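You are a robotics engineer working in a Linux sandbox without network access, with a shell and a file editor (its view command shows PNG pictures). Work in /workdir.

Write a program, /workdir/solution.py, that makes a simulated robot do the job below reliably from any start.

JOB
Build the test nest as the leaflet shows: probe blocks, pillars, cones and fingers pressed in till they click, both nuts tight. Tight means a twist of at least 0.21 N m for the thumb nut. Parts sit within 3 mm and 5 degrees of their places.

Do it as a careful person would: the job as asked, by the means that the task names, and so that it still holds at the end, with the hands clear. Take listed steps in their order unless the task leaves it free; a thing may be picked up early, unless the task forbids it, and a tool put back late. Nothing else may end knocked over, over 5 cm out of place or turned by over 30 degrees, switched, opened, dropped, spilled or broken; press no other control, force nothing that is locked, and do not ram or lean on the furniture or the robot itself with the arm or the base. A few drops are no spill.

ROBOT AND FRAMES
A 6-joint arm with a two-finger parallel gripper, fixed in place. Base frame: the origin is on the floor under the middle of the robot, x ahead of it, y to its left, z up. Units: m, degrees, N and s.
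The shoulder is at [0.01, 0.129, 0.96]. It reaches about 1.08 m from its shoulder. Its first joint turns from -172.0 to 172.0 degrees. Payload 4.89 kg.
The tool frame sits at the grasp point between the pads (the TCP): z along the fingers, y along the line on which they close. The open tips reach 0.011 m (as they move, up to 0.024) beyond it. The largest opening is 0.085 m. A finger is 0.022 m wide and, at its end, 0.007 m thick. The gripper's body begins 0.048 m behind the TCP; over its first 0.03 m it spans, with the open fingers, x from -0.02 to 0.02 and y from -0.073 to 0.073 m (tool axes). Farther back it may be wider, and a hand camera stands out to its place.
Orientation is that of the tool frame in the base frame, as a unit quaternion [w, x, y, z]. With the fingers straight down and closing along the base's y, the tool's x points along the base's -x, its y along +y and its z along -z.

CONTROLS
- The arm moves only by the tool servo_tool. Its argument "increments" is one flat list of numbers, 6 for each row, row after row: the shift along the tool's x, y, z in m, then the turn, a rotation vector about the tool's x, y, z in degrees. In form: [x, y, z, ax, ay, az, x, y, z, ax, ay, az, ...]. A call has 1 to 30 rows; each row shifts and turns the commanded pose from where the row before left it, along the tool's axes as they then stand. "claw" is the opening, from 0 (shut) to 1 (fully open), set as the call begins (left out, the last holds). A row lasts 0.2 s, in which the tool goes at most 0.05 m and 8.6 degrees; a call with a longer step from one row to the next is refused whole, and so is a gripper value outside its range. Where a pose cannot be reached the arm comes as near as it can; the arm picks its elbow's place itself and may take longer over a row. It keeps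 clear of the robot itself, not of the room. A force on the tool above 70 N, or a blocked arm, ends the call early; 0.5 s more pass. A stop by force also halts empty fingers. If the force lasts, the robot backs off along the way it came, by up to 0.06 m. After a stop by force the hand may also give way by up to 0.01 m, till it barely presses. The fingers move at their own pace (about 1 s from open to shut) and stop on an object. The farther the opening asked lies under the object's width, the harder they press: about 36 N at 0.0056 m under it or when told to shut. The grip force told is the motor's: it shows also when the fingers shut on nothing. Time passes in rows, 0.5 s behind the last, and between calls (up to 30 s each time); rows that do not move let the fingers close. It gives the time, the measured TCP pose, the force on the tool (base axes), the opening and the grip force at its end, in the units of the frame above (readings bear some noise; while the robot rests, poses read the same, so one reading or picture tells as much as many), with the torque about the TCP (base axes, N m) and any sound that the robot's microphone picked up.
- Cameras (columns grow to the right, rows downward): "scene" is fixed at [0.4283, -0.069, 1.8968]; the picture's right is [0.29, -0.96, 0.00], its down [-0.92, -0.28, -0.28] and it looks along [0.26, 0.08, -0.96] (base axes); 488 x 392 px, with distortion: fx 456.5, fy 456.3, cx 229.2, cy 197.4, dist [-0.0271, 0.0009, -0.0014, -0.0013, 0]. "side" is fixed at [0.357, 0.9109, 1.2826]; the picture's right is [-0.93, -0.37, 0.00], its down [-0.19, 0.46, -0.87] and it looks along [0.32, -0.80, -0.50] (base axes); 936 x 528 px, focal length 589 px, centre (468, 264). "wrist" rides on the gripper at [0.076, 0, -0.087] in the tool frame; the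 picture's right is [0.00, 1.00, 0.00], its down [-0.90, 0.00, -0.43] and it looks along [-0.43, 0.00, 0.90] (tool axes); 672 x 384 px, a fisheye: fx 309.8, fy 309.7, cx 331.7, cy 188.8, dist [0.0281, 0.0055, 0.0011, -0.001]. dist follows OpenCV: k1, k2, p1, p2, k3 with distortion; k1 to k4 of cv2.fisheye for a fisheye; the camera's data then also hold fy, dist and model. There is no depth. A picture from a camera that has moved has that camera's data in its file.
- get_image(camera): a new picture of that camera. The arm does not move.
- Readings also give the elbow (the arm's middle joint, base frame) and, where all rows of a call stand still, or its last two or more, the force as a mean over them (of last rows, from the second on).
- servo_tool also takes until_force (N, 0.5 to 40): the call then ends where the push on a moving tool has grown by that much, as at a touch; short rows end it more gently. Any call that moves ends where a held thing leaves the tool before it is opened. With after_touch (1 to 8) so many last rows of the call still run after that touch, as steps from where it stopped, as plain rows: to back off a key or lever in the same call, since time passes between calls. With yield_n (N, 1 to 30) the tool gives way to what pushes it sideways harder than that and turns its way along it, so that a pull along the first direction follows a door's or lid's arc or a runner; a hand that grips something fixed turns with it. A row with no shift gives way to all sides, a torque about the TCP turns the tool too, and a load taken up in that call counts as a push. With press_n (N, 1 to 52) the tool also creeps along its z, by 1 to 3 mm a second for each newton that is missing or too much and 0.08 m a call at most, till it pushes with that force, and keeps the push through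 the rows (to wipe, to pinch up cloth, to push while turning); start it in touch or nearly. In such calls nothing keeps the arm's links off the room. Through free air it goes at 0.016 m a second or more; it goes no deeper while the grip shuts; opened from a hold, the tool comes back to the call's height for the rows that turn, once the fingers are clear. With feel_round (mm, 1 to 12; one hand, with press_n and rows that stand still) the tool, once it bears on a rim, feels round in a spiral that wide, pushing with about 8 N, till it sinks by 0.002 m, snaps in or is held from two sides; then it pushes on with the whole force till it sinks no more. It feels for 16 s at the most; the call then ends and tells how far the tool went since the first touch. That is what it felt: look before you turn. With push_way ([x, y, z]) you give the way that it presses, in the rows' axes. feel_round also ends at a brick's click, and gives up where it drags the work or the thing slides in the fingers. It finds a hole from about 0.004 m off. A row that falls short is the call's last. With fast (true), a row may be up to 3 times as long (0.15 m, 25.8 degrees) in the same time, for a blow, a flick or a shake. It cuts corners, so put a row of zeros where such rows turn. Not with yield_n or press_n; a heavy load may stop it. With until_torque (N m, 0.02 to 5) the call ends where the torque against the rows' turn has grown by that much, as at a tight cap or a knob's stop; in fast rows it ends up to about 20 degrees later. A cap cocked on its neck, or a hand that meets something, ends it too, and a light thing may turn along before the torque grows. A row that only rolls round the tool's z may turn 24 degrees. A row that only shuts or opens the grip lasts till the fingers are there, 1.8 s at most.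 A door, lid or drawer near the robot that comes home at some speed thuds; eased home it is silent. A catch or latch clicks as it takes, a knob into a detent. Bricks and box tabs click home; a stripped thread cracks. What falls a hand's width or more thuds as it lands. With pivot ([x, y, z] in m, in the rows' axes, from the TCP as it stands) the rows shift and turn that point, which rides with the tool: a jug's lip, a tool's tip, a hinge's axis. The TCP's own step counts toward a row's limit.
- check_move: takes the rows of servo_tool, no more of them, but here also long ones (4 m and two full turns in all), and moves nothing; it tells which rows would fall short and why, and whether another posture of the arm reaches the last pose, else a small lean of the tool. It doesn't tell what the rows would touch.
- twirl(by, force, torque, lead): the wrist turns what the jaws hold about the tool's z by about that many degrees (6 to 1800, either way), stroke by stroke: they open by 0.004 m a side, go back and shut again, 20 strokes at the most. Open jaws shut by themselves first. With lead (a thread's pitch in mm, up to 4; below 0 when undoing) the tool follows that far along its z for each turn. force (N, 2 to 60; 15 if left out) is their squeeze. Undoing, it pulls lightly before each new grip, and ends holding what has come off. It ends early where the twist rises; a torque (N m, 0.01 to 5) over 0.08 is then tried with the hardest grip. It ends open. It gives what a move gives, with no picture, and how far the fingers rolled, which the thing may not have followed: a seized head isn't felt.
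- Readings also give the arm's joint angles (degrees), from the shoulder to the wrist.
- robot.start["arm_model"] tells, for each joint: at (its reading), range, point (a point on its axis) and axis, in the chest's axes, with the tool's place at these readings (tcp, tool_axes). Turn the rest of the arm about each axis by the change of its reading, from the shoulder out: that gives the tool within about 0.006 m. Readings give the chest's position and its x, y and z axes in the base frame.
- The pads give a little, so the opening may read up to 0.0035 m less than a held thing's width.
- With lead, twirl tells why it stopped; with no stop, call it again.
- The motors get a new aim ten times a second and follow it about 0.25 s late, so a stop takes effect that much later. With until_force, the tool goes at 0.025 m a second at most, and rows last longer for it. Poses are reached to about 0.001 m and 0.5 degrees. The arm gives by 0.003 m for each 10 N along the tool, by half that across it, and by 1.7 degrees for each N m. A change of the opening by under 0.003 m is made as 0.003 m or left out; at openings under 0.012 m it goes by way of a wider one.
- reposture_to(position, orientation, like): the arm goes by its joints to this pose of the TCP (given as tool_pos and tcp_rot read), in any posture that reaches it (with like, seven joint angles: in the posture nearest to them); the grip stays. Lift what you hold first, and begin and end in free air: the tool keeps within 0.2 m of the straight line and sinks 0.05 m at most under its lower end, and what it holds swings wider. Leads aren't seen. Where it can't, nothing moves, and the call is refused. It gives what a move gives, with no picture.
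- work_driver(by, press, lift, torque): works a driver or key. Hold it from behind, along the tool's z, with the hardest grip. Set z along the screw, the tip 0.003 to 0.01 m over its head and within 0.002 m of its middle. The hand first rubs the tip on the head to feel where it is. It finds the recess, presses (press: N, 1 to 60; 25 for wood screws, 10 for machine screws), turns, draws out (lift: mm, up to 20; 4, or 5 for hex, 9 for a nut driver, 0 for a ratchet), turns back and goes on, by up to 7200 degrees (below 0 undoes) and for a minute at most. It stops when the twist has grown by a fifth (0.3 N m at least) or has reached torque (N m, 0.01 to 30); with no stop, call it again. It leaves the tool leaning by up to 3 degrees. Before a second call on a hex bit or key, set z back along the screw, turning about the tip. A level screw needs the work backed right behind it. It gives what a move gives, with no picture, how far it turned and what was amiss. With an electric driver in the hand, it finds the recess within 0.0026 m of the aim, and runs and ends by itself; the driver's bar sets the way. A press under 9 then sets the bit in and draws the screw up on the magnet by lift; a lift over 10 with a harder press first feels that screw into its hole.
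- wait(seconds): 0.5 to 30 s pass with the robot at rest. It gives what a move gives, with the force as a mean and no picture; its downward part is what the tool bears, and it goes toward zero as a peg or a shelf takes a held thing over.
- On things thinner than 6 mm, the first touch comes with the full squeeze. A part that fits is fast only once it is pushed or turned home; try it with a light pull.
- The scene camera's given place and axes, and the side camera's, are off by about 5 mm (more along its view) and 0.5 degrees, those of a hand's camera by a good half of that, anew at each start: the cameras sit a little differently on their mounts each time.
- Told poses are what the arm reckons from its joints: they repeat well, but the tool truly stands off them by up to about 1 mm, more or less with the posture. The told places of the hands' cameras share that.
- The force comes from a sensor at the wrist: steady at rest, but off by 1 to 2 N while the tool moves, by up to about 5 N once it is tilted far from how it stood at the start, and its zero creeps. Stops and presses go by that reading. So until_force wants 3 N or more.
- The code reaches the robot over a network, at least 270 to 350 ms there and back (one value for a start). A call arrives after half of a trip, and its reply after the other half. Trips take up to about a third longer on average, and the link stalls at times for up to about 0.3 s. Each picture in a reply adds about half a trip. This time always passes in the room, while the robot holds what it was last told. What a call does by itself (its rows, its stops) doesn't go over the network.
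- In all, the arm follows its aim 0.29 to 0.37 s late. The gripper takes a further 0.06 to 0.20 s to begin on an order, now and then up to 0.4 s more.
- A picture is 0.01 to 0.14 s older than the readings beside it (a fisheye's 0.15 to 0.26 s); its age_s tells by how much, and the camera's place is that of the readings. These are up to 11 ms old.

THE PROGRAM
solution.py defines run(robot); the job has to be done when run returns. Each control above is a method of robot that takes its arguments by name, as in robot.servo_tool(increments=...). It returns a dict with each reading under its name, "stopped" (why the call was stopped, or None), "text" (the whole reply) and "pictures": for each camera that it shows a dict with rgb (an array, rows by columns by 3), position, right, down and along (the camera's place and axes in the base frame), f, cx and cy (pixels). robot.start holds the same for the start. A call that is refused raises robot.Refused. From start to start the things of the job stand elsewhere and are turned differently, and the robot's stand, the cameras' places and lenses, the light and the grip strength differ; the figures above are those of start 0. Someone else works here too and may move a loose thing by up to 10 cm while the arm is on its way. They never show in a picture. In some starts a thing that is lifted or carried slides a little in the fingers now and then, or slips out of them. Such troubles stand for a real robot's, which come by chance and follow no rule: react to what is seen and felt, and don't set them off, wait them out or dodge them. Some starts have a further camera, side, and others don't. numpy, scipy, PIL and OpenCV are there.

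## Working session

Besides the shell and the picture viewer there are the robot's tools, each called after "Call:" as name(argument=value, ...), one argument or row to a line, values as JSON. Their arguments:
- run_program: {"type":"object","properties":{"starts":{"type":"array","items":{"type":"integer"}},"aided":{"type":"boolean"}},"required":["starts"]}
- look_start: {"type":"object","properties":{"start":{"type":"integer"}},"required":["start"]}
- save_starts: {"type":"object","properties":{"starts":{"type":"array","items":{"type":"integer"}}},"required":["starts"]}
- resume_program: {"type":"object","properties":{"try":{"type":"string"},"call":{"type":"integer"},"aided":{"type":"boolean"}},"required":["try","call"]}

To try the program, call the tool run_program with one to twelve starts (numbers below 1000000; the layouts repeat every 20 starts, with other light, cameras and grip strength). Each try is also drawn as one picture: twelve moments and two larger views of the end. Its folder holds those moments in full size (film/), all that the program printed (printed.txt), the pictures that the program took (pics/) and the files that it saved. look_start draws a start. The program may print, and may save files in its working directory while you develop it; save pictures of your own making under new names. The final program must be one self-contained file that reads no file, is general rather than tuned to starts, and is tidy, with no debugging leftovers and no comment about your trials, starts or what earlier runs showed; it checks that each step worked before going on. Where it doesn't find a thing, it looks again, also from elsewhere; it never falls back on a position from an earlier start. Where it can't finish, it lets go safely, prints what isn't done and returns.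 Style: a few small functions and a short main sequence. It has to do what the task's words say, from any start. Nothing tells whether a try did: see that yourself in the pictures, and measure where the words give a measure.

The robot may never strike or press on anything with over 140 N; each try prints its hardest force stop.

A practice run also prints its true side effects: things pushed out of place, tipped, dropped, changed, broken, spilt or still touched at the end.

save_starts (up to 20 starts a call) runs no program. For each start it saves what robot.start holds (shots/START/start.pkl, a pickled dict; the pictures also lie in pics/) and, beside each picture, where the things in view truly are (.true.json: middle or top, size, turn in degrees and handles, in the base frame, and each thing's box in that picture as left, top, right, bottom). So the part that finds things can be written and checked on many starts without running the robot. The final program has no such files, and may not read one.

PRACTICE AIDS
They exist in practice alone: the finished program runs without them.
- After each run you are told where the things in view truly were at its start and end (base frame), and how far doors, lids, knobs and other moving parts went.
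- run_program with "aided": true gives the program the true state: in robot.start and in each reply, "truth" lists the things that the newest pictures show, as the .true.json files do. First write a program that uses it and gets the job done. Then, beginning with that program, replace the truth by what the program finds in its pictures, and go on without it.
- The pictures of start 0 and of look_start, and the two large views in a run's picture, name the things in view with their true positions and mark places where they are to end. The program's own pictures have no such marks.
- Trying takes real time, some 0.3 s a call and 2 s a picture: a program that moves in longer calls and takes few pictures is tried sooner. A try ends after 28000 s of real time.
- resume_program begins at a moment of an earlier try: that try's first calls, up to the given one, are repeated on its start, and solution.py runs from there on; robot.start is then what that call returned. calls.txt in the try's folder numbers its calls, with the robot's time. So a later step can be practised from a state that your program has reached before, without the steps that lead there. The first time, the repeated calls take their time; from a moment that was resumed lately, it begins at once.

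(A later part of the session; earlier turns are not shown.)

```bash
cd /workdir; cat src/d_find.py src/h_cell.py
```

```text
# ------------------------------------------------------------------ what stands on the table

class Ground:
    """The height of the table and of the things on it, on a grid of 1 mm."""
    CORNER, SIZE = np.array([200, -800]), np.array([1050, 1650])

    def __init__(self, things, clutter=()):
        height = np.full(self.SIZE, TABLE, np.float32)
        for x, y in self.cells(np.reshape(clutter, (-1, 3))):
            height[x - 2:x + 3, y - 2:y + 3] = TABLE + 16
        self.heights = {0: height}
        self.holes = [placed(thing.pose, shape.mean(axis=0)) for thing in things
                      for shade, shape in thing.marks if shade == 'hole']
        for thing in things:
            for solid in thing.kind.solids:
                self.add(placed(thing.pose, solid))

    def cells(self, points):
        return np.clip((points[..., :2] - self.CORNER).round().astype(int), 0, self.SIZE - 1)

    def add(self, corners):
        cells = self.cells(corners)
        low, high = cells.min(axis=0), cells.max(axis=0) + 1
        inside = np.zeros(high - low, np.uint8)
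        cv2.fillConvexPoly(inside, cv2.convexHull(np.int32(cells - low)[:, ::-1].copy()), 1)
        x, y = np.nonzero(inside) + low[:, None]
        top = np.full(len(x), corners[:, 2].max())
        for a, b, c, d in ConvexHull(corners).equations:
            if c > 0.4:
                top = np.minimum(top, -(a * (x + self.CORNER[0]) + b * (y + self.CORNER[1]) + d) / c)
        self.heights[0][x, y] = np.maximum(self.heights[0][x, y], top)

    def at(self, points, spread=0):
        """The greatest height within spread of each point."""
        if spread not in self.heights:
            kernel = cv2.getStructuringElement(cv2.MORPH_ELLIPSE, (2 * spread + 1,) * 2)
            self.heights[spread] = cv2.dilate(self.heights[0], kernel)
        cells = self.cells(points)
        return self.heights[spread][cells[..., 0], cells[..., 1]]

    def clearance(self, points, spread):
        return (points[:, 2] - self.at(points, spread)).min()

    def takes(self, thing, within):
        """Whether there is a hole under each of a thing's pegs."""
        return all(any(norm((placed(thing.pose, X * x) - hole)[:2]) < within for hole in self.holes)
                   for x in thing.kind.pegs)

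    def in_sight(self, points, eye):
        rays = points[:, None] + np.arange(6, 100, 4)[:, None] * unit(eye - points)[:, None]
        return (rays[..., 2] > self.at(rays) - 1).all(axis=1)


# ------------------------------------------------------------------ finding things in pictures

def mosaic(views, ground, lift, step):
    """A map of what lies that high over the ground, the table's colour as 1, and its cells' places.

    Each cell comes from the view that sees it most nearly from above.
    """
    xs, ys = np.arange(340, 1120, step), np.arange(-720, 760, step)
    places = np.stack(np.broadcast_arrays(xs[:, None], ys, 0), axis=-1).astype(np.float32)
    places[..., 2] = ground.at(places) + lift
    image, slant = np.ones(places.shape, np.float32), np.full(places.shape[:2], 1.0)
    for view in views:
        x, y, height = view.pose[:3, 3] - (0, 0, TABLE)
        here = np.hypot(xs[:, None] - x, ys - y) / height
        cells = here < slant
        uv = view.pixels(places[cells])
        cells[cells.copy()] = shown = view.shows(uv)
        white = np.percentile(view.rgb[40:230, 100:570].mean(axis=2), 70) * view.lens.tint
        image[cells], slant[cells] = sample(view.rgb, uv[shown]) / white, here[cells]
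    return image, places


def patches(image, shade, shapes, step):
    """Where a mosaic shows the outline of these shapes in that shade, the clearest first: (cell, yaw)."""
    values = cv2.GaussianBlur(image @ np.float32(SHADES[shade]), (0, 0), 1)
    slopes = np.gradient(values) / (cv2.GaussianBlur(image.max(axis=2), (0, 0), 2) + 0.1)
    slopes /= np.hypot(*slopes) + (0.04 if shade in ('white', 'dark') else 0.1)
    radius = norm(np.concatenate(shapes)[:, :2], axis=1).max()
    reach = int(radius / step) + 3
    best, best_yaw = np.zeros(values.shape), np.zeros(values.shape)
    for yaw in np.arange(0, 360 if len(shapes) > 1 else 180, np.clip(350 / radius, 3, 30)):
        footprint = np.zeros((8 * (2 * reach + 1),) * 2, np.float32)
        for shape in shapes:
            corners = 8 * (placed(turn(Z, yaw), shape)[:, 1::-1] / step + reach + 0.5)
            cv2.fillConvexPoly(footprint, cv2.convexHull(np.int32(corners)), 1)
        edges = np.gradient(cv2.resize(footprint, None, fx=1 / 8, fy=1 / 8, interpolation=cv2.INTER_AREA))
        response = sum(cv2.filter2D(slope, -1, edge) for slope, edge in zip(slopes, edges)) / np.hypot(*edges).sum()
        best_yaw[response > best] = yaw
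        best = np.maximum(best, response)
    peaks = np.argwhere((best == ndimage.maximum_filter(best, int(min(1.4 * radius, 30) / step))) & (best > 0.15))
    return [(cell, best_yaw[cell]) for cell in sorted(map(tuple, peaks), key=lambda cell: -best[cell])]


def nearest_views(views, point, number):
    seeing = [view for view in views if view.shows(view.pixels(point + tile(20, 20, 0))).all()]
    return sorted(seeing, key=lambda view: norm(view.pose[:3, 3] - point))[:number]


def guesses(kind, stance, place, yaws=None):
    """Things at rest with their plainest mark over a place on a top, turned in each of these ways."""
    x, y, _ = placed(stance.rest, stance.marks[0][1]).mean(axis=0)
    if yaws is None:
        yaws = [0] if is_round(kind) and stance.rest[2, 2] > 0.9 else range(0, 360, 15)
    return [Thing(kind, stance.marks, shift(*place) @ turn(Z, yaw) @ shift(-x, -y) @ stance.rest) for yaw in yaws]


def is_round(kind):
    return len(kind.solids[0]) > 8


def is_upright(thing):
    return thing.pose[2, 2] > 0.9


def merit(thing, views, weight=0.3):
    return thing.score + weight * tinge(thing.kind, thing.pose, views)


def doubt(thing, ground):
    """What it takes off a thing's score that its pegs would stick into something."""
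    if ground is None or is_upright(thing) and ground.takes(thing, 4):
        return 0
    if thing.kind.spots:
        return 0.1 * (ground.clearance(placed(thing.pose, [(x, 0, -8) for x in thing.kind.pegs]), 0) < -1)
    return thing.kind is CONE and not is_possible(thing, ground)


def shifts_within(reach, step, heights=(0,)):
    line = np.arange(-reach, reach + 0.1, step)
    return np.array(list(product(line, line, heights)))


def refined(thing, views, ground):
    """A thing whose pose is roughly right, fitted to the pictures."""
    kind, T = thing.kind, thing.pose
    loose = (5, 5, 5, 10, 10, 10) if len(views) > 1 else (5, 5, 1, 1, 1, 10)
    slack = (10, 10, 0, 0, 0, 5) if kind in FIXTURES else loose
    if kind.large:
        T = fit(thing.marks[:1], T, views, slack, 10, ground, pose(place=thing.middle))
        T = slide(thing.marks, T, views, shifts_within(9, 1.5))[1]
    T = fit(thing.marks, T, views, slack, 4, ground, pose(place=placed(T, kind.middle)))
    same_way_up = angle(thing.pose[2, :3], T[2, :3]) < 45
    return replace(thing, pose=T, score=agreement(thing.marks, T, views, ground) * same_way_up)


def match(things, views, reach, ground=None):
    """The one of several rough guesses that, once refined, fits the pictures best."""
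    large, stances = things[0].kind.large, {}
    shifts = shifts_within(reach, 2) if large else shifts_within(reach, 1.5, (0, 7, 14))
    for thing in things:
        thing.score, thing.pose = slide(thing.marks[:1] if large else thing.marks, thing.pose, views, shifts)
        stances.setdefault(tuple(thing.pose[2, :3].round(2)), []).append(thing)
    best = [thing for alike in stances.values()
            for thing in sorted(alike, key=lambda thing: -merit(thing, views))[:max(2, 4 // len(stances))]]
    return max((refined(thing, views, ground) for thing in best),
               key=lambda thing: merit(thing, views, 0.15) - doubt(thing, ground))


def settled(thing, views, ground):
    """The thing laid flat on the top under it, if the pictures allow that."""
    kind, up = thing.kind, thing.pose[2, :3]
    flat = np.eye(3)[abs(up).argmax()] * np.sign(up[abs(up).argmax()])
    if is_round(kind) and not flat[2]:
        flat = unit(up * (1, 1, 0))
    T = aligned(thing.pose, flat, Z, kind.middle)
    gap = placed(T, kind.solids[0])[:, 2].min() - ground.at(thing.middle)
    rests = -9 < gap < (5 if kind is NUT else 3)
    slack = (2, 2, 0.6 if rests else 2, 0, 0, 5)
    T = fit(thing.marks, raised(T, -gap * rests), views, slack, 3, ground, pose(place=thing.middle))
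    laid = replace(thing, pose=T, score=agreement(thing.marks, T, views, ground))
    allowed = 0 if kind.large else 0.08 if rests or flat[2] else 0.02
    return laid if laid.score - doubt(laid, ground) > thing.score - allowed and angle(up, flat) < 12 else thing


def likely_poses(thing, ground):
    """The ways in which a thing may lie about where it was last seen."""
    kind, rough = thing.kind, [replace(thing)]
    if kind is BAR:
        level = shift(*thing.middle) @ turn(Z, np.degrees(np.arctan2(*thing.pose[1::-1, 0])))
        rough += [replace(thing, marks=BAR_EDGE if roll else BAR_TOP, pose=level @ turn(X, roll) @ shift(*-BAR.middle))
                  for roll in (0, -25, 25)]
    elif not kind.large:
        place, plain = np.r_[thing.middle[:2], ground.at(thing.middle)], kind.stances[0]
        leans = (20,) if kind.spots else (28,) if kind is NUT else ()
        stances = kind.stances + [replace(plain, rest=shift(z=6) @ turn(X, lean) @ plain.rest) for lean in leans]
        rough += [guess for stance in stances for guess in guesses(kind, stance, place)]
    return rough


def identify(thing, views, ground, reach):
    """The thing that close pictures show about where one was seen before, whichever way it lies.

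    One that stands neither in holes nor on its peg is taken to stand on its head.
    """
    found = settled(match(likely_poses(thing, ground), views, reach, ground), views, ground)
    found.score *= is_olive(found, views) if found.kind is BAR else is_possible(found, ground)
    if is_upright(found) and not ground.takes(found, 4) and not is_balanced(found, ground):
        found.pose = found.pose @ shift(*found.kind.middle) @ turn(X, 180) @ shift(*-found.kind.middle)
    return found


def is_olive(bar, views):
    """Whether the pictures show the press bar's own colour along most of its length."""
    line, votes = bar.middle + np.arange(-105, 106, 5)[:, None] * bar.pose[:3, 0], []
    for view in views:
        uv = view.pixels(line)
        red, green, blue = (sample(view.rgb, uv) / view.lens.tint)[view.shows(uv)].T
        votes += list((green > 1.02 * red) & (green > 1.08 * blue))
    return sum(votes) > 0.4 * len(votes)


def is_balanced(thing, ground):
    """Whether an upright pin is clearly seen to stand on the end of its peg."""
    height = thing.pose[2, 3] - ground.at(thing.middle)
    return is_round(thing.kind) and thing.score > 0.8 and abs(height - thing.kind.peg_length) < 2.5


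def is_possible(thing, ground):
    """Whether a thing can be where it seems to be: neither sunk into a top nor in mid-air."""
    if thing.kind is CONE and is_upright(thing) and not ground.takes(thing, 6):
        return is_balanced(thing, ground)
    return thing.kind.large or (thing.middle[2] - ground.at(thing.middle) > 2
                                and ground.clearance(placed(thing.pose, thing.kind.solids[0]), 0) < 19)


def covers(thing, point, margin=0):
    """Whether a point lies over or under the box around a thing."""
    hull = cv2.convexHull(np.float32(placed(thing.pose, np.concatenate(thing.kind.solids))[:, :2]))
    return cv2.pointPolygonTest(hull, np.float32(point[:2]).tolist(), True) > -margin


def is_same_place(thing, other):
    return not other.kind.large and norm(thing.middle - other.middle) < 10


def plausibility(thing, known, ground):
    """From 0 to 1: a small thing is hardly a known one again, or the edge of a large one."""
    under = [other for other in known if not thing.kind.large and covers(other, thing.middle, 3)]
    if not is_possible(thing, ground) or any(other.kind is FINGER and is_upright(other) for other in under):
        return 0
    return 0.7 if any(other.kind in (BASE, CARRIER, BAR) for other in under) else 1


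def templates(kind):
    """How a kind shows in a mosaic: (stance, shapes, that mosaic's lift and step)."""
    if kind is LEAFLET:
        yield from ((kind.stances[0], [tile(91, depth, 0)], (40, 3)) for depth in (35, 55, 22))
        return
    for stance in kind.stances:
        shade, first = stance.marks[0][0], placed(stance.rest, stance.marks[0][1])
        shapes = [placed(stance.rest, shape) - first.mean(axis=0) for s, shape in stance.marks if s == shade]
        lift = min(first[:, 2].mean() // 4 * 4 + 2, 40)
        yield (stance, shapes[:1], (24, 3)) if kind.large else (stance, shapes, (lift, 1.5))


def search(kind, views, known, ground, mosaics):
    """All that looks like a kind in pictures of the whole table and is not a known thing, the likeliest first."""
    others = [thing for thing in known if kind.large or thing.kind not in (BASE, HOLDER, CARRIER, BAR)]
    view_count, heights = (3, (0,)) if views[0].lens.calibrated else (1, (0, 4, -4, 8, -8, 12, -12))
    found = []
    for stance, shapes, setting in templates(kind):
        if setting not in mosaics:
            mosaics[setting] = mosaic(views, ground, *setting)
        image, places = mosaics[setting]
        neutral = cv2.blur(np.float32(np.ptp(image, axis=2) < 0.15), (int(240 / setting[1]),) * 2)
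        peaks = (peak for peak in patches(image, stance.marks[0][0], shapes, setting[1])
                 if neutral[peak[0]] > 0.45 - 0.25 * (kind is CARRIER)
                 and not any(covers(thing, places[peak[0]]) for thing in others))
        for cell, yaw in islice(peaks, 20 if kind.large else 8 + 12 * kind.count):
            near = nearest_views(views, places[cell], view_count)
            if not near:
                continue
            yaws = range(-120, -59, 6) if kind is LEAFLET else (yaw, yaw + 180) if kind.large else None
            spots = [places[cell] + Z * (height - setting[0]) for height in heights]
            fits = [match(guesses(kind, stance, spot, yaws), near, 16 if kind.large else 6) for spot in spots]
            thing = max(fits, key=lambda thing: thing.score)
            if kind is BAR:
                thing = identify(thing, near, ground, 8)
            thing.score = merit(thing, near) * plausibility(thing, known, ground)
            found.append(thing)
            if sum(thing.score > 0.7 for thing in found) >= kind.count:
                break
    found.sort(key=lambda thing: -thing.score)
    return [thing for i, thing in enumerate(found) if not any(covers(better, thing.middle) for better in found[:i])]


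# ------------------------------------------------------------------ knowing where things are

SURE = 0.63  # the agreement from which on a small thing counts as seen
UNSEEN = Thing(Kind('all that may stand there', [box(900, 1600, 0, 125, 700), np.r_[
    tile(400, 1600, 0, 960), tile(250, 1600, 260, 1035)]], []), [], shift(z=TABLE))


def camera_poses(target, distance):
    """Tool poses that turn the camera on a point, in groups from straight above to well aslant."""
    bearing = np.degrees(np.arctan2(target[1], target[0]))
    for lean, sides in ((0, (0,)), (12, (0,)), (24, (0, 60, -60)), (36, (0, 60, -60))):
        yield [shift(*target) @ turn(Z, bearing + side) @ turn(Y, -lean) @ turn(Z, yaw) @ turn(X, 180)
               @ shift(z=-distance) @ turn(X, -8) @ inv(CAMERA) for side in sides for yaw in range(0, 360, 30)]


def dark_clutter(views, things):
    """Points on the rests and trays that stand among the known things."""
    image, places = mosaic(views, Ground([]), 14, 3)
    dark = ndimage.binary_opening(image.max(axis=2) < 0.55, np.ones((3, 3)))
    return places[dark & (Ground(things).at(places, 20) < TABLE + 1)]


class Cell:
    """The arm, its camera, and what is known of the things on the table."""

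    def __init__(self, robot):
        self.arm, self.lens = Arm(robot), Lens()
        self.things, self.hints, self.clutter = [], [], ()
        self.misses = []  # where finger tips came down in vain
        self.held = None  # the thing in the hand, its pose in the tool's frame

    def one(self, kind):
        return max((thing for thing in self.things if thing.kind is kind), key=lambda thing: thing.seated)

    def seated(self, kind):
        return sum(thing.seated for thing in self.things if thing.kind is kind)

    def small_and_loose(self, without):
        return [thing for thing in self.things if not (thing is without or thing.kind.large or thing.seated)]

    def ground(self, without=None):
        return Ground([thing for thing in self.things if thing is not without], self.clutter)

    def tops(self, without=None):
        """The ground that small things may rest on."""
        return Ground([thing for thing in self.things if thing.kind.large and thing.kind is not LEAFLET
                       and thing is not without])

    def go(self, goal, ground):
        """Bring the tool to a pose by a way that clears everything."""
        arm, held = self.arm, self.held
        load = placed(held.pose, surface(held.kind.solids, 10)) if held else NO_LOAD
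        poses = route(ground, arm.pose, goal, arm.opening, load)
        if poses is None:
            raise Setback('no free way leads there')
        arm.travel([B for A, B in zip([arm.pose] + poses, poses) if not np.allclose(A, B)] + [goal])

    def picture(self):
        return View(self.arm.robot.get_image(camera='wrist')['pictures']['wrist'], self.lens, self.arm.opening)

    def look(self, target, distance, ground, sides=(0,)):
        """Pictures of a point from as nearly above as the arm can, moved sideways by each of sides."""
        arm, mark = self.arm, np.array([[*target[:2], max(target[2] + 12, ground.at(target))]])
        for group in camera_poses(target, distance):
            for T in sorted(filter(in_reach, group), key=lambda T: strain(T, arm.pose, 1)):
                stops = [T @ shift(y=side) for side in sides]
                if all(in_reach(U, 2) and is_roomy(ground, U, arm.opening, NO_LOAD)
                       and ground.in_sight(mark, placed(U, CAMERA[:3, 3]))[0] for U in stops):
                    views = []
                    for U in stops:
                        self.go(U, ground)
                        views.append(self.picture())
                    return views
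        return self.look(target, distance + 40, ground, sides) if distance < 400 else []

    def scan(self, stagger):
        """Pictures of the whole table."""
        self.arm.grip(0)
        ground, views, way = Ground(self.things + [UNSEEN]), [], -1 if self.arm.pose[1, 3] > 0 else 1
        for x in (450, 630, 810):
            for y in range(-520, 560, 210)[::way]:
                views += self.look(np.array([x + stagger / 2, y + stagger, TABLE]), 330, ground)
            way = -way
        tint = np.median([np.percentile(view.rgb[40:230, 100:570], 70, axis=(0, 1)) for view in views], axis=0)
        self.lens.tint = tint / tint.mean()
        return views

    def take_stock(self, views, kinds):
        """Find all loose things of these kinds anew in pictures of the whole table."""
        self.things = [thing for thing in self.things if thing.seated or thing.kind not in kinds]
        self.hints = [hint for hint in self.hints if hint.kind not in kinds]
        ground, mosaics = Ground([]) if kinds[0].large else self.tops(), {}
        for kind in kinds:
            missing = kind.count - sum(thing.kind is kind for thing in self.things)
            found = search(kind, views, self.things, ground, mosaics)[:missing + 4] if missing else []
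            sure = [thing for thing in found[:missing] if thing.score > (0.65 if kind is LEAFLET else 0.44)]
            if missing and not sure and kind in FIXTURES:
                raise Setback(f'the {kind.name} was not found')
            self.things += sure
            self.hints += [thing for thing in found[len(sure):] if thing.score > 0.25]

    def survey(self, stagger=0):
        views = self.scan(stagger)
        if not self.lens.calibrated:
            self.take_stock(views, FIXTURES)
            self.calibrate()
        self.take_stock(views, LARGE_KINDS)
        for kind in FIXTURES:
            self.one(kind).seated = True
        self.take_stock(views, SMALL_KINDS)
        self.clutter = dark_clutter(views, self.things)

    def look_around(self, thing):
        """Pictures of a thing from all sides."""
        self.arm.grip(0)
        ground, views = self.ground(), []
        above = [T for distance, lean, first in ((230, 0, 0), (300, 2, 1))
                 for T in list(camera_poses(thing.middle, distance))[lean][first:12:3]
                 if in_reach(T, 2) and is_roomy(ground, T, self.arm.opening, NO_LOAD)]
        for T in sorted(above, key=lambda T: joints_for(T)[5]):
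            self.go(T, ground)
            views.append(self.picture())
        return views

    def calibrate(self):
        """Learn how the camera sits on its mount, from pictures of the base."""
        base = self.one(BASE)
        nearer = base.pose[2, 3] - TABLE - base.kind.stances[0].rest[2, 3]
        base.pose = raised(base.pose, -nearer)
        views, body, holes = self.look_around(base), base.marks[:1], base.marks[1:]
        self.lens.mount = shift(z=nearer)
        T = fit(body, base.pose, views, (10, 10, 0, 0, 0, 5), 10, mount_slack=(3, 3, 0, 0.1, 0.1, 0.1))
        for reach in (4, 2, 2):
            T = fit(holes, T, views, (3, 3, 0, 0, 0, 1), reach, mount_slack=(3, 3, 3, 0.4, 0.4, 0.4))
            T = max(T, T @ turn(Z, 180), key=lambda T: agreement(holes, T, views))
        if agreement(holes, T, views) < 0.5:
            self.lens.mount = np.eye(4)
            raise Setback('the holes of the base were not made out')
        base.pose, base.seated, self.lens.calibrated = T, True, True

    def inspect(self, thing, least=SURE, chase=True):
        """Look closely where a thing was seen. Gives the thing as it is now, or None if it is gone."""
        large = thing.kind.large
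        self.arm.grip(0)
        views = self.look(thing.middle, 240 if large else 175, self.ground(), (-45, 45) if large else (-35, 35))
        self.track_holder(views)
        self.things = [other for other in self.things if other is not thing]
        self.hints = [hint for hint in self.hints if hint is not thing]
        if not views:
            return None
        tops, least = self.tops(), least - 0.15 * large
        found = identify(thing, views, tops, 9)
        if found.score < 0.75 - 0.2 * large:
            nearby = search(thing.kind, views, self.things, Ground([]) if large else tops, {})[:2]
            found = max([found] + [identify(other, views, tops, 3) for other in nearby], key=lambda other: other.score)
        is_known = any(is_same_place(found, other) for other in self.things)
        if found.score < least - 0.1 or is_known or not plausibility(found, self.things, tops):
            return None
        self.things.append(found)
        if chase and norm(found.middle - thing.middle) > 30:
            return self.inspect(found, least, False)
        if found.score < least:
            self.hints.append(self.things.pop())
            return None
        self.review_neighbours(found, views, tops)
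        return found

    def review_neighbours(self, thing, views, tops):
        for other in self.small_and_loose(without=thing):
            if norm(other.middle - thing.middle) < 70:
                fresh = identify(other, views, tops, 4.5)
                if fresh.score > SURE and not is_same_place(fresh, thing):
                    other.marks, other.pose, other.score = fresh.marks, fresh.pose, fresh.score

    def slid(self, host, T):
        """Note that the holder or the base has slid to a pose, with all that sits on it."""
        change = T @ inv(host.pose)
        for thing in [thing for thing in self.things if covers(host, thing.middle) and thing.middle[2] > TABLE + 7]:
            thing.pose = change @ thing.pose

    def track_holder(self, views):
        holder = self.one(HOLDER)
        if any(norm((view.pose[:3, 3] - holder.middle)[:2]) < 180 for view in views):
            ground = self.ground(holder)
            seen = refined(holder, views, ground)
            if seen.score > max(0.6, agreement(holder.marks, holder.pose, views, ground) + 0.15):
                self.slid(holder, seen.pose)

    def track_nest(self):
        """Look from all sides whether the base has slid. Once the carrier plate hides it, go by that."""
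        base = self.one(BASE)
        pressed_in = [thing for thing in self.things if thing.seated and thing.kind.pegs]
        shown = [self.one(CARRIER)] if self.seated(CARRIER) else [base] + pressed_in
        marks = [(shade, placed(inv(base.pose) @ thing.pose, shape)) for thing in shown for shade, shape in thing.marks]
        views = self.look_around(shown[0])
        seen = views and match([Thing(BASE, marks, base.pose @ turn(Z, yaw)) for yaw in range(-12, 13, 3)], views, 30)
        if seen and seen.score > max(0.2, 1.2 * agreement(marks, base.pose, views)):
            self.slid(base, seen.pose)

    def missed(self, thing):
        """How often the fingers have tried in vain to take a thing where it is."""
        return sum(norm(miss - thing.middle) < 30 for miss in self.misses) // 2

    def loose(self, kind):
        """Loose things of a kind as they were last seen, the handiest first, and then what else may be one."""
        things, base = [thing for thing in self.things if thing.kind is kind and not thing.seated], self.one(BASE)
        things.sort(key=lambda thing: -thing.score - (abs(thing.pose[2, 2]) > 0.9) - covers(base, thing.middle))
        hints = [hint for hint in self.hints if hint.kind is kind]
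        return sorted(things + hints, key=self.missed)
```

```bash
cd /workdir; cat src/i_handle.py src/z_main.py
```

```text
# ------------------------------------------------------------------ handling a part

RACK = {RED: [shift(-75, 30) @ turn(Z, 90)], BLUE: [shift(-5, 30)], YELLOW: [shift(70, 30)],
        PILLAR: [shift(*p) for p in PILLAR_RACK], CONE: [shift(*p) for p in BLOCK_RACK + PILLAR_RACK],
        FINGER: [shift(*p, 52) for p in FINGER_RACK]}
FREE_SPOTS = [shift(x, y) for y in (-5, -70) for x in (0, 50, -50)]
ROD_TOP = 98
NUT_TRAVEL = 8  # from where a nut rests on its rod to where it is tight
FIRM = 0.4  # the worth of a grasp that is good enough as it is


@dataclass
class Move:
    thing: Thing
    grasp: Grasp
    host: Thing        # what it is put on
    goal: np.ndarray   # its pose there, in the host's frame
    rise: float        # how far over that pose it hangs free
    finish: callable


def turnings(kind):
    return [turn(Z, yaw) for yaw in (range(0, 360, 15) if is_round(kind) else (0,) if kind.hold else (0, 180))]


def entry(kind, seat):
    """How far over its seat a part begins to engage."""
    if kind in (CARRIER, SLEEVE, BAR, NUT):
        return ROD_TOP - seat[2, 3]
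    return CONE.top if kind is BOARD else kind.peg_length


def plan(cell, thing, host, goals, goal_up, margin, steepest, rise, finish, rough=False):
    kind = thing.kind
    candidates = list(plate_grasps(kind) if kind.hold else grasps(thing, goal_up, margin, steepest, rough))
    for grasp in candidates if cell.missed(thing) else ():
        gaps = norm(grasp.pads(thing.pose)[:, None] - cell.misses, axis=2)
        grasp.worth -= np.interp(gaps, (3, 5, 28), (0.2, 0.08, 0)).sum()
    choice = choose_grasp(thing, [host.pose @ goal for goal in goals], cell.ground(thing), candidates, rise)
    return choice and Move(thing, choice[0], host, inv(host.pose) @ choice[1], rise, finish)


def best_of(moves):
    return max(filter(None, moves), key=lambda move: move.grasp.worth, default=None)


def vacant(cell, thing, spots, room):
    """Those places on the holder that have nothing near them."""
    ground, poses = cell.ground(thing), [cell.one(HOLDER).pose @ spot for spot in spots]
    return [spot for spot, T in zip(spots, poses)
            if ground.at(placed(T, disc(room, 0)), 15).max() < T[2, 3] + 3 and norm(T[:2, 3] - thing.middle[:2]) > 5]


def is_askew(thing):
    """Whether a thing leans on something, so that its tilt is not well known."""
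    up = abs(thing.pose[2, :3])
    return thing.kind is not FINGER and up.max() < 0.995 and not (is_round(thing.kind) and up[2] < 0.05)


def plan_fitting(cell, thing, host, seat):
    """The move that takes an upright part to its seat."""
    kind = thing.kind
    if thing.pose[2, 2] < 0.8:
        return None
    steepest = angle(thing.pose[:3, 2], Z) + (0.5 if kind is NUT else 21)
    finish = press_in if kind.pegs else screw_on if kind is NUT else lower_on
    return plan(cell, thing, host, [seat @ R for R in turnings(kind)], Z, 2.5, steepest, entry(kind, seat) + 14, finish)


def plan_standing(cell, thing):
    """The move that stands a part up on the holder."""
    kind = thing.kind
    spots = vacant(cell, thing, RACK.get(kind, FREE_SPOTS), 10)
    goals = [spot @ R for spot in spots for R in turnings(kind)]
    return plan(cell, thing, cell.one(HOLDER), goals, Z, 1 - 0.63 * kind.peg_length, 76, kind.peg_length + 14, set_down)


def toppled_top(cell, bar):
    """The top of a bar that stands on its edge: the face turned away from the rest that it has toppled off."""
    base = cell.one(BASE).middle
    rest = min((p for p in cell.clutter if norm(p - bar.middle) < 70), key=lambda p: norm(p - base), default=base)
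    return Z * np.sign(bar.pose[:3, 2] @ (bar.middle - rest))


def lying_sides(cell, thing):
    """Those of a thing's directions that may point up when it is laid down. A bar is let go past its tipping point."""
    up = thing.pose[2, :3]
    if thing.kind is BAR:
        return [up if up[2] > 0.6 else unit(Y * np.sign(up[1]) + 0.84 * toppled_top(cell, thing))]
    if is_round(thing.kind):
        return [unit(up * (1, 1, 0))] if abs(up[2]) < 0.9 else [X, Y, -X, -Y]
    return [Y * np.sign(up[1])] if abs(up[1]) > 0.5 else [Y, -Y]


def plan_laying(cell, thing, rough=False):
    """The move that lays a part on the holder, if possible well turned for standing it up."""
    kind, holder = thing.kind, cell.one(HOLDER)
    spots = [shift(0, -40)] if kind.large else vacant(cell, thing, FREE_SPOTS, 15)[:2]
    for yaws in [(0, 180)] if kind.large else [(0, 30, -30, 60, -60), (90, -90, 180)]:
        moves = []
        for side in lying_sides(cell, thing):
            level = unit(np.cross(side, Z))
            lying = np.array([level, np.cross(side, level), side])
            rest = pose(lying, -lying @ kind.middle + Z * np.ptp(kind.solids[0] @ side) / 2)
            goals = [spot @ turn(Z, yaw) @ rest for spot in spots for yaw in yaws]
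            moves.append(plan(cell, thing, holder, goals, side, 0.5, 55, 25, set_down, rough))
        if any(moves):
            return best_of(moves)
    return None


def plan_next(cell, thing, host, seat):
    """The next move for a part: to its seat if it stands upright, else onto the holder."""
    kind, onward, on_holder = thing.kind, None, covers(cell.one(HOLDER), thing.middle, -20)
    if kind is NUT and (is_askew(thing) or not on_holder and (thing.score < 0.8 or cell.missed(thing))):
        return plan_standing(cell, thing)
    if kind.large or not is_askew(thing):
        onward = plan_fitting(cell, thing, cell.one(host), seat)
        if kind.hold or onward:
            return onward
        onward = None if kind.large else plan_standing(cell, thing)
    if onward and (is_upright(thing) or onward.grasp.worth > FIRM or on_holder):
        return onward
    laying = plan_laying(cell, thing)
    if onward and not (laying and laying.grasp.worth > onward.grasp.worth + 0.2):
        return onward
    return laying or plan_laying(cell, thing, rough=True)


# ------------------------------------------------------------------ carrying moves out

def pick(cell, move):
    """Take a thing as planned and lift it clear."""
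    arm, thing, grasp = cell.arm, move.thing, move.grasp
    T = thing.pose @ grasp.hold
    arm.grip(grasp.opening)
    cell.go(backed_off(T, 32), cell.ground())
    if arm.feel_to(T):
        arm.move(backed_off(arm.pose, 1))
    short = arm.pose[2, 3] - T[2, 3]
    reached = short < (5.5 if thing.kind.hold else 3.5 if is_round(thing.kind) and not cell.missed(thing) else 7)
    if reached:
        arm.grip(0)
    if not reached or not (5 if grasp.rough else grasp.width - 4.5) < arm.opening < grasp.width + 2:
        trouble = f'shut to {arm.opening:.1f} mm on' if reached else f'stopped {short:.0f} mm short of'
        cell.misses += list(grasp.pads(thing.pose))
        arm.grip(grasp.opening)
        arm.move(backed_off(arm.pose, 45))
        raise Setback(f'the fingers {trouble} the {thing.kind.name}')
    cell.things.remove(thing)
    cell.held = replace(thing, pose=inv(grasp.hold @ twist(between(T, arm.pose) * (1, 0, 1, 0, 1, 0))))
    arm.move(raised(arm.pose, 20 + thing.kind.peg_length * is_upright(thing)))


def aim(cell, move):
    """Hang the held thing over its goal and see whether it has slid. Gives the tool's pose for that goal."""
    arm, held, goal = cell.arm, cell.held, move.host.pose @ move.goal
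    cell.go(raised(goal @ inv(held.pose), move.rise), cell.ground())
    if arm.is_empty:
        raise Setback(f'the {held.kind.name} has slipped out')
    views, T, pads = [cell.picture()], arm.pose @ held.pose, arm.pose @ shift(z=tip(arm.opening) - 5)
    seen, plain = fit(held.marks, T, views, (1.5, 0.3, 3, 0, 1, 0), 8, frame=pads), held.kind in (CARRIER, BAR)
    for reach in (8, 4) if plain else ():
        seen = fit(held.marks, seen, views, (2, 1, 2, 2, 2, 0.5), reach, frame=pads)
    if (plain or norm(seen[:3, 3] - T[:3, 3]) > 2.5) and agreement(held.marks, seen, views) > 0.55:
        held.pose = inv(arm.pose) @ seen
    return goal @ inv(held.pose)


def let_go(cell, move, seated):
    """Open the fingers, note that the held thing is at its goal, and draw the hand up."""
    arm, thing = cell.arm, replace(cell.held, pose=move.host.pose @ move.goal, seated=seated, score=1)
    if arm.is_empty:
        raise Setback(f'the {thing.kind.name} has slipped out')
    arm.grip(move.grasp.opening)
    cell.things.append(thing)
    cell.held = None
    clear = backed_off(arm.pose, max(move.rise, 45))
    if not arm.follow(steps(arm.pose, clear, 40)):
        arm.follow(steps(arm.pose, clear, 10))
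    return thing


def set_down(cell, move):
    arm, depth = cell.arm, move.thing.kind.peg_length * (move.goal[2, 2] > 0.9)
    T = aim(cell, move)
    arm.move(raised(T, depth + 4))
    arm.feel_to(raised(T, move.grasp.short - 1), 4)
    for nudge in (lambda: arm.feel_to(raised(T, move.grasp.short - 1), 6), lambda: arm.press(10, feel=3)):
        if depth and arm.pose[2, 3] - T[2, 3] > (depth + move.grasp.short) / 2 and not arm.is_empty:
            nudge()
    let_go(cell, move, False)


def press_in(cell, move):
    arm = cell.arm
    for feel in (4, 6):
        T = aim(cell, move)
        arm.move(raised(T, move.rise - 11))
        if arm.press(25, feel) or abs(arm.pose[2, 3] - T[2, 3]) < 2.5 and not arm.is_empty and arm.press(34, 1):
            arm.is_empty = False
            let_go(cell, move, True)
            return
        arm.move(raised(arm.pose, move.rise))
    raise Setback(f'the {move.thing.kind.name} did not click')


def levelled(cell, height):
    """The tool's pose at a height that holds the held thing upright, over where it now is."""
    T = aligned(cell.arm.pose @ cell.held.pose, Z, Z) @ inv(cell.held.pose)
    return raised(T, height - T[2, 3])


def lower_on(cell, move):
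    """Thread a part onto its guides, feeling for the way wherever it catches."""
    arm, kind = cell.arm, cell.held.kind
    T = aim(cell, move)
    arm.move(raised(T, move.rise - 10))
    floor, stalls = T[2, 3] + move.grasp.short, 0
    for _ in range(14):
        before = arm.pose[2, 3]
        arm.feel_to(levelled(cell, floor - 1), 4)
        if arm.pose[2, 3] < floor + 2.5 + move.grasp.short / 2 or arm.is_empty:
            return check_seat(cell, let_go(cell, move, True))
        if kind.large:
            arm.wiggle(1.8 + 0.8 * (stalls % 4))
        else:
            arm.press(10)
        stalls = stalls + 1 if before - arm.pose[2, 3] < 2 or arm.pose[2, 3] > T[2, 3] + move.rise - 19 else 0
    arm.move(levelled(cell, T[2, 3] + move.rise))
    raise Setback(f'the {kind.name} did not go down')


def sits_at(thing, T):
    """Whether a thing lies at a pose, or at one that comes to the same."""
    turned = min(norm(between(T @ R, thing.pose)[3:]) for R in turnings(thing.kind))
    return norm(thing.middle - placed(T, thing.kind.middle)) < 3.5 and turned < (10 if is_round(thing.kind) else 4.5)


def check_seat(cell, thing):
    """Look whether a plate lies where it was let go. If it does not, it counts as loose again."""
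    if not thing.kind.large:
        return
    known = cell.things
    found = cell.inspect(thing, 0.55)
    if found and not sits_at(found, thing.pose):
        found.seated = False
        raise Setback(f'the {thing.kind.name} does not sit right')
    cell.things = known


def screw_on(cell, move):
    arm = cell.arm
    T = aim(cell, move)
    arm.move(raised(T, move.rise - 10))
    arm.feel_to(raised(T, 3), 4)
    for too_high, feel in ((9, 4), (10.5, 6)):
        if arm.pose[2, 3] - T[2, 3] > too_high and not arm.is_empty:
            arm.press(8, feel)
            arm.move(levelled(cell, arm.pose[2, 3]))
    off = arm.pose[:3, 3] - T[:3, 3]
    if arm.is_empty or not 2 < off[2] < 11 or norm(off[:2]) > 4.5:
        arm.move(raised(T, move.rise))
        raise Setback('the thumb nut did not go onto its rod')
    start, travel = arm.pose[2, 3], 0
    for _ in range(8):
        rolled, tight = arm.twirl(1800)
        if arm.opening < move.grasp.width - 2:
            let_go(cell, move, False)
            raise Setback('the thumb nut has left the fingers')
        travel += rolled / 360 * NUT_PITCH
        if tight and travel > 0.75 * NUT_TRAVEL:
            let_go(cell, move, True)
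            return
        if tight:
            travel -= abs(arm.twirl(-360)[0]) / 360 * NUT_PITCH
        arm.feel_to(levelled(cell, start - min(travel, NUT_TRAVEL)))
    let_go(cell, move, False)
    raise Unfinished('the thumb nut does not get tight')


def put_back(cell, move):
    """Return the held thing to where it was taken from, or else lower it until it touches and let it go."""
    arm, holder = cell.arm, cell.one(HOLDER)
    with suppress(Setback):
        set_down(cell, replace(move, host=holder, goal=inv(holder.pose) @ move.thing.pose,
                               rise=24 + move.thing.kind.peg_length, grasp=replace(move.grasp, short=0)))
    if cell.held and not arm.is_empty:
        arm.feel_to(raised(arm.pose, TABLE - arm.pose[2, 3]))
        arm.grip(move.grasp.opening)
        arm.follow(steps(arm.pose, backed_off(arm.pose, 60), 20))


def find_fallen(cell):
    """Look for the thing that has left the hand, first under it and then everywhere."""
    thing, cell.held = replace(cell.held, pose=cell.arm.pose @ cell.held.pose), None
    thing.pose = raised(thing.pose, cell.ground().at(thing.middle) + 8 - thing.middle[2])
    if not cell.inspect(thing):
        cell.survey()


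def push_aside(cell, thing):
    """Push a small thing out of a place where the fingers cannot get around it. Tells whether there was a way."""
    worth_trying = not thing.kind.large and thing.score >= 0.7 and cell.missed(thing) < 3
    push = worth_trying and choose_push(thing, cell.ground(thing))
    if not push:
        return False
    arm, (start, end) = cell.arm, push
    cell.misses += [thing.middle] * 2
    cell.go(raised(start, 35), cell.ground())
    if not arm.feel_to(start):
        arm.feel_to(end)
        thing.pose = shift(*(arm.pose - start)[:3, 3] * 0.8) @ thing.pose
    arm.move(raised(arm.pose, 45))
    return True


def carry_out(cell, move):
    try:
        pick(cell, move)
        move.finish(cell, move)
    except Setback:
        if cell.held and not cell.arm.is_empty:
            put_back(cell, move)
        if cell.held:
            find_fallen(cell)
        raise


# ------------------------------------------------------------------ the job

STEPS = ([(RED, BASE, shift(-40, 18) @ turn(Z, 90)), (YELLOW, BASE, shift(34, 22)), (BLUE, BASE, shift(0, -28))]
         + [(PILLAR, BASE, shift(*p)) for p in PILLAR_HOLES] + [(CARRIER, BASE, shift(z=25))]
         + [(CONE, CARRIER, shift(*p, 8)) for p in CONE_HOLES] + [(BOARD, CARRIER, shift(z=8))]
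         + [(SLEEVE, BASE, shift(*p, 33)) for p in RODS] + [(BAR, BASE, shift(z=73))]
         + [(NUT, BASE, shift(*p, 85)) for p in RODS] + [(FINGER, BAR, shift(*p, 12)) for p in FINGER_HOLES])


def plan_room(cell, thing):
    """A move that takes away a loose neighbour of a thing, or None."""
    for other in cell.small_and_loose(without=thing):
        other = covers(thing, other.middle, 35) and cell.inspect(other)
        if not other:
            continue
        if is_upright(other):
            move = plan_standing(cell, other)
        else:
            move = plan_laying(cell, other) or plan_standing(cell, other) or plan_laying(cell, other, rough=True)
        if move:
            return move
    return None


def choose_move(cell, thing, host, seat):
    """The next move for a part, or for a neighbour that keeps the fingers from taking it well."""
    move, was_missed = plan_next(cell, thing, host, seat), cell.missed(thing) % 2
    if move and not was_missed and (move.grasp.worth > FIRM or covers(cell.one(HOLDER), thing.middle, -20)):
        return move
    room = plan_room(cell, thing)
    return room if room and was_missed else best_of([room, plan_next(cell, thing, host, seat)])


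def advance(cell, kind, host, seat):
    """Look for a part of a kind, all over the table if need be, and bring it one move nearer to its seat."""
    for stagger, least in ((None, SURE), (50, SURE), (-50, SURE - 0.07), (0, SURE - 0.14)):
        if stagger is not None:
            cell.survey(stagger)
        for thing in cell.loose(kind):
            thing = cell.inspect(thing, least)
            if not thing:
                continue
            if not kind.pegs and kind is not NUT and sits_at(thing, cell.one(host).pose @ seat):
                thing.pose, thing.seated = cell.one(host).pose @ seat, True
                return
            move = choose_move(cell, thing, host, seat)
            if move:
                return carry_out(cell, move)
            if push_aside(cell, thing):
                return
    raise Unfinished(f'no {kind.name} can be taken')


def install(cell, kind, host, seat):
    """Move parts until one more of a kind sits in the nest."""
    before, in_doubt = cell.seated(kind), kind in (CARRIER, BAR, NUT, FINGER)
    for _ in range(16):
        try:
            if in_doubt:
                cell.track_nest()
            advance(cell, kind, host, seat)
            in_doubt = False
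        except Setback as setback:
            print(f'Trying again: {setback}.')
            in_doubt = True
        if cell.seated(kind) > before:
            return
    raise Unfinished(f'the {kind.name} could not be fitted')


def find_things(cell):
    for stagger in (0, 50, -50, 25, -25):
        try:
            return cell.survey(stagger)
        except Setback as setback:
            print(f'Looking again: {setback}.')
    raise Unfinished('the base, the holder and the leaflet were not all found')


def run(robot):
    cell, done = Cell(robot), 0
    try:
        find_things(cell)
        for step in STEPS:
            install(cell, *step)
            done += 1
        print('The test nest is built.')
    except Unfinished as reason:
        print(f'Stopped: {reason}. Not fitted: {", ".join(kind.name for kind, _, _ in STEPS[done:])}.')
    with suppress(Setback):
        cell.arm.move(raised(cell.arm.pose, 80))
```

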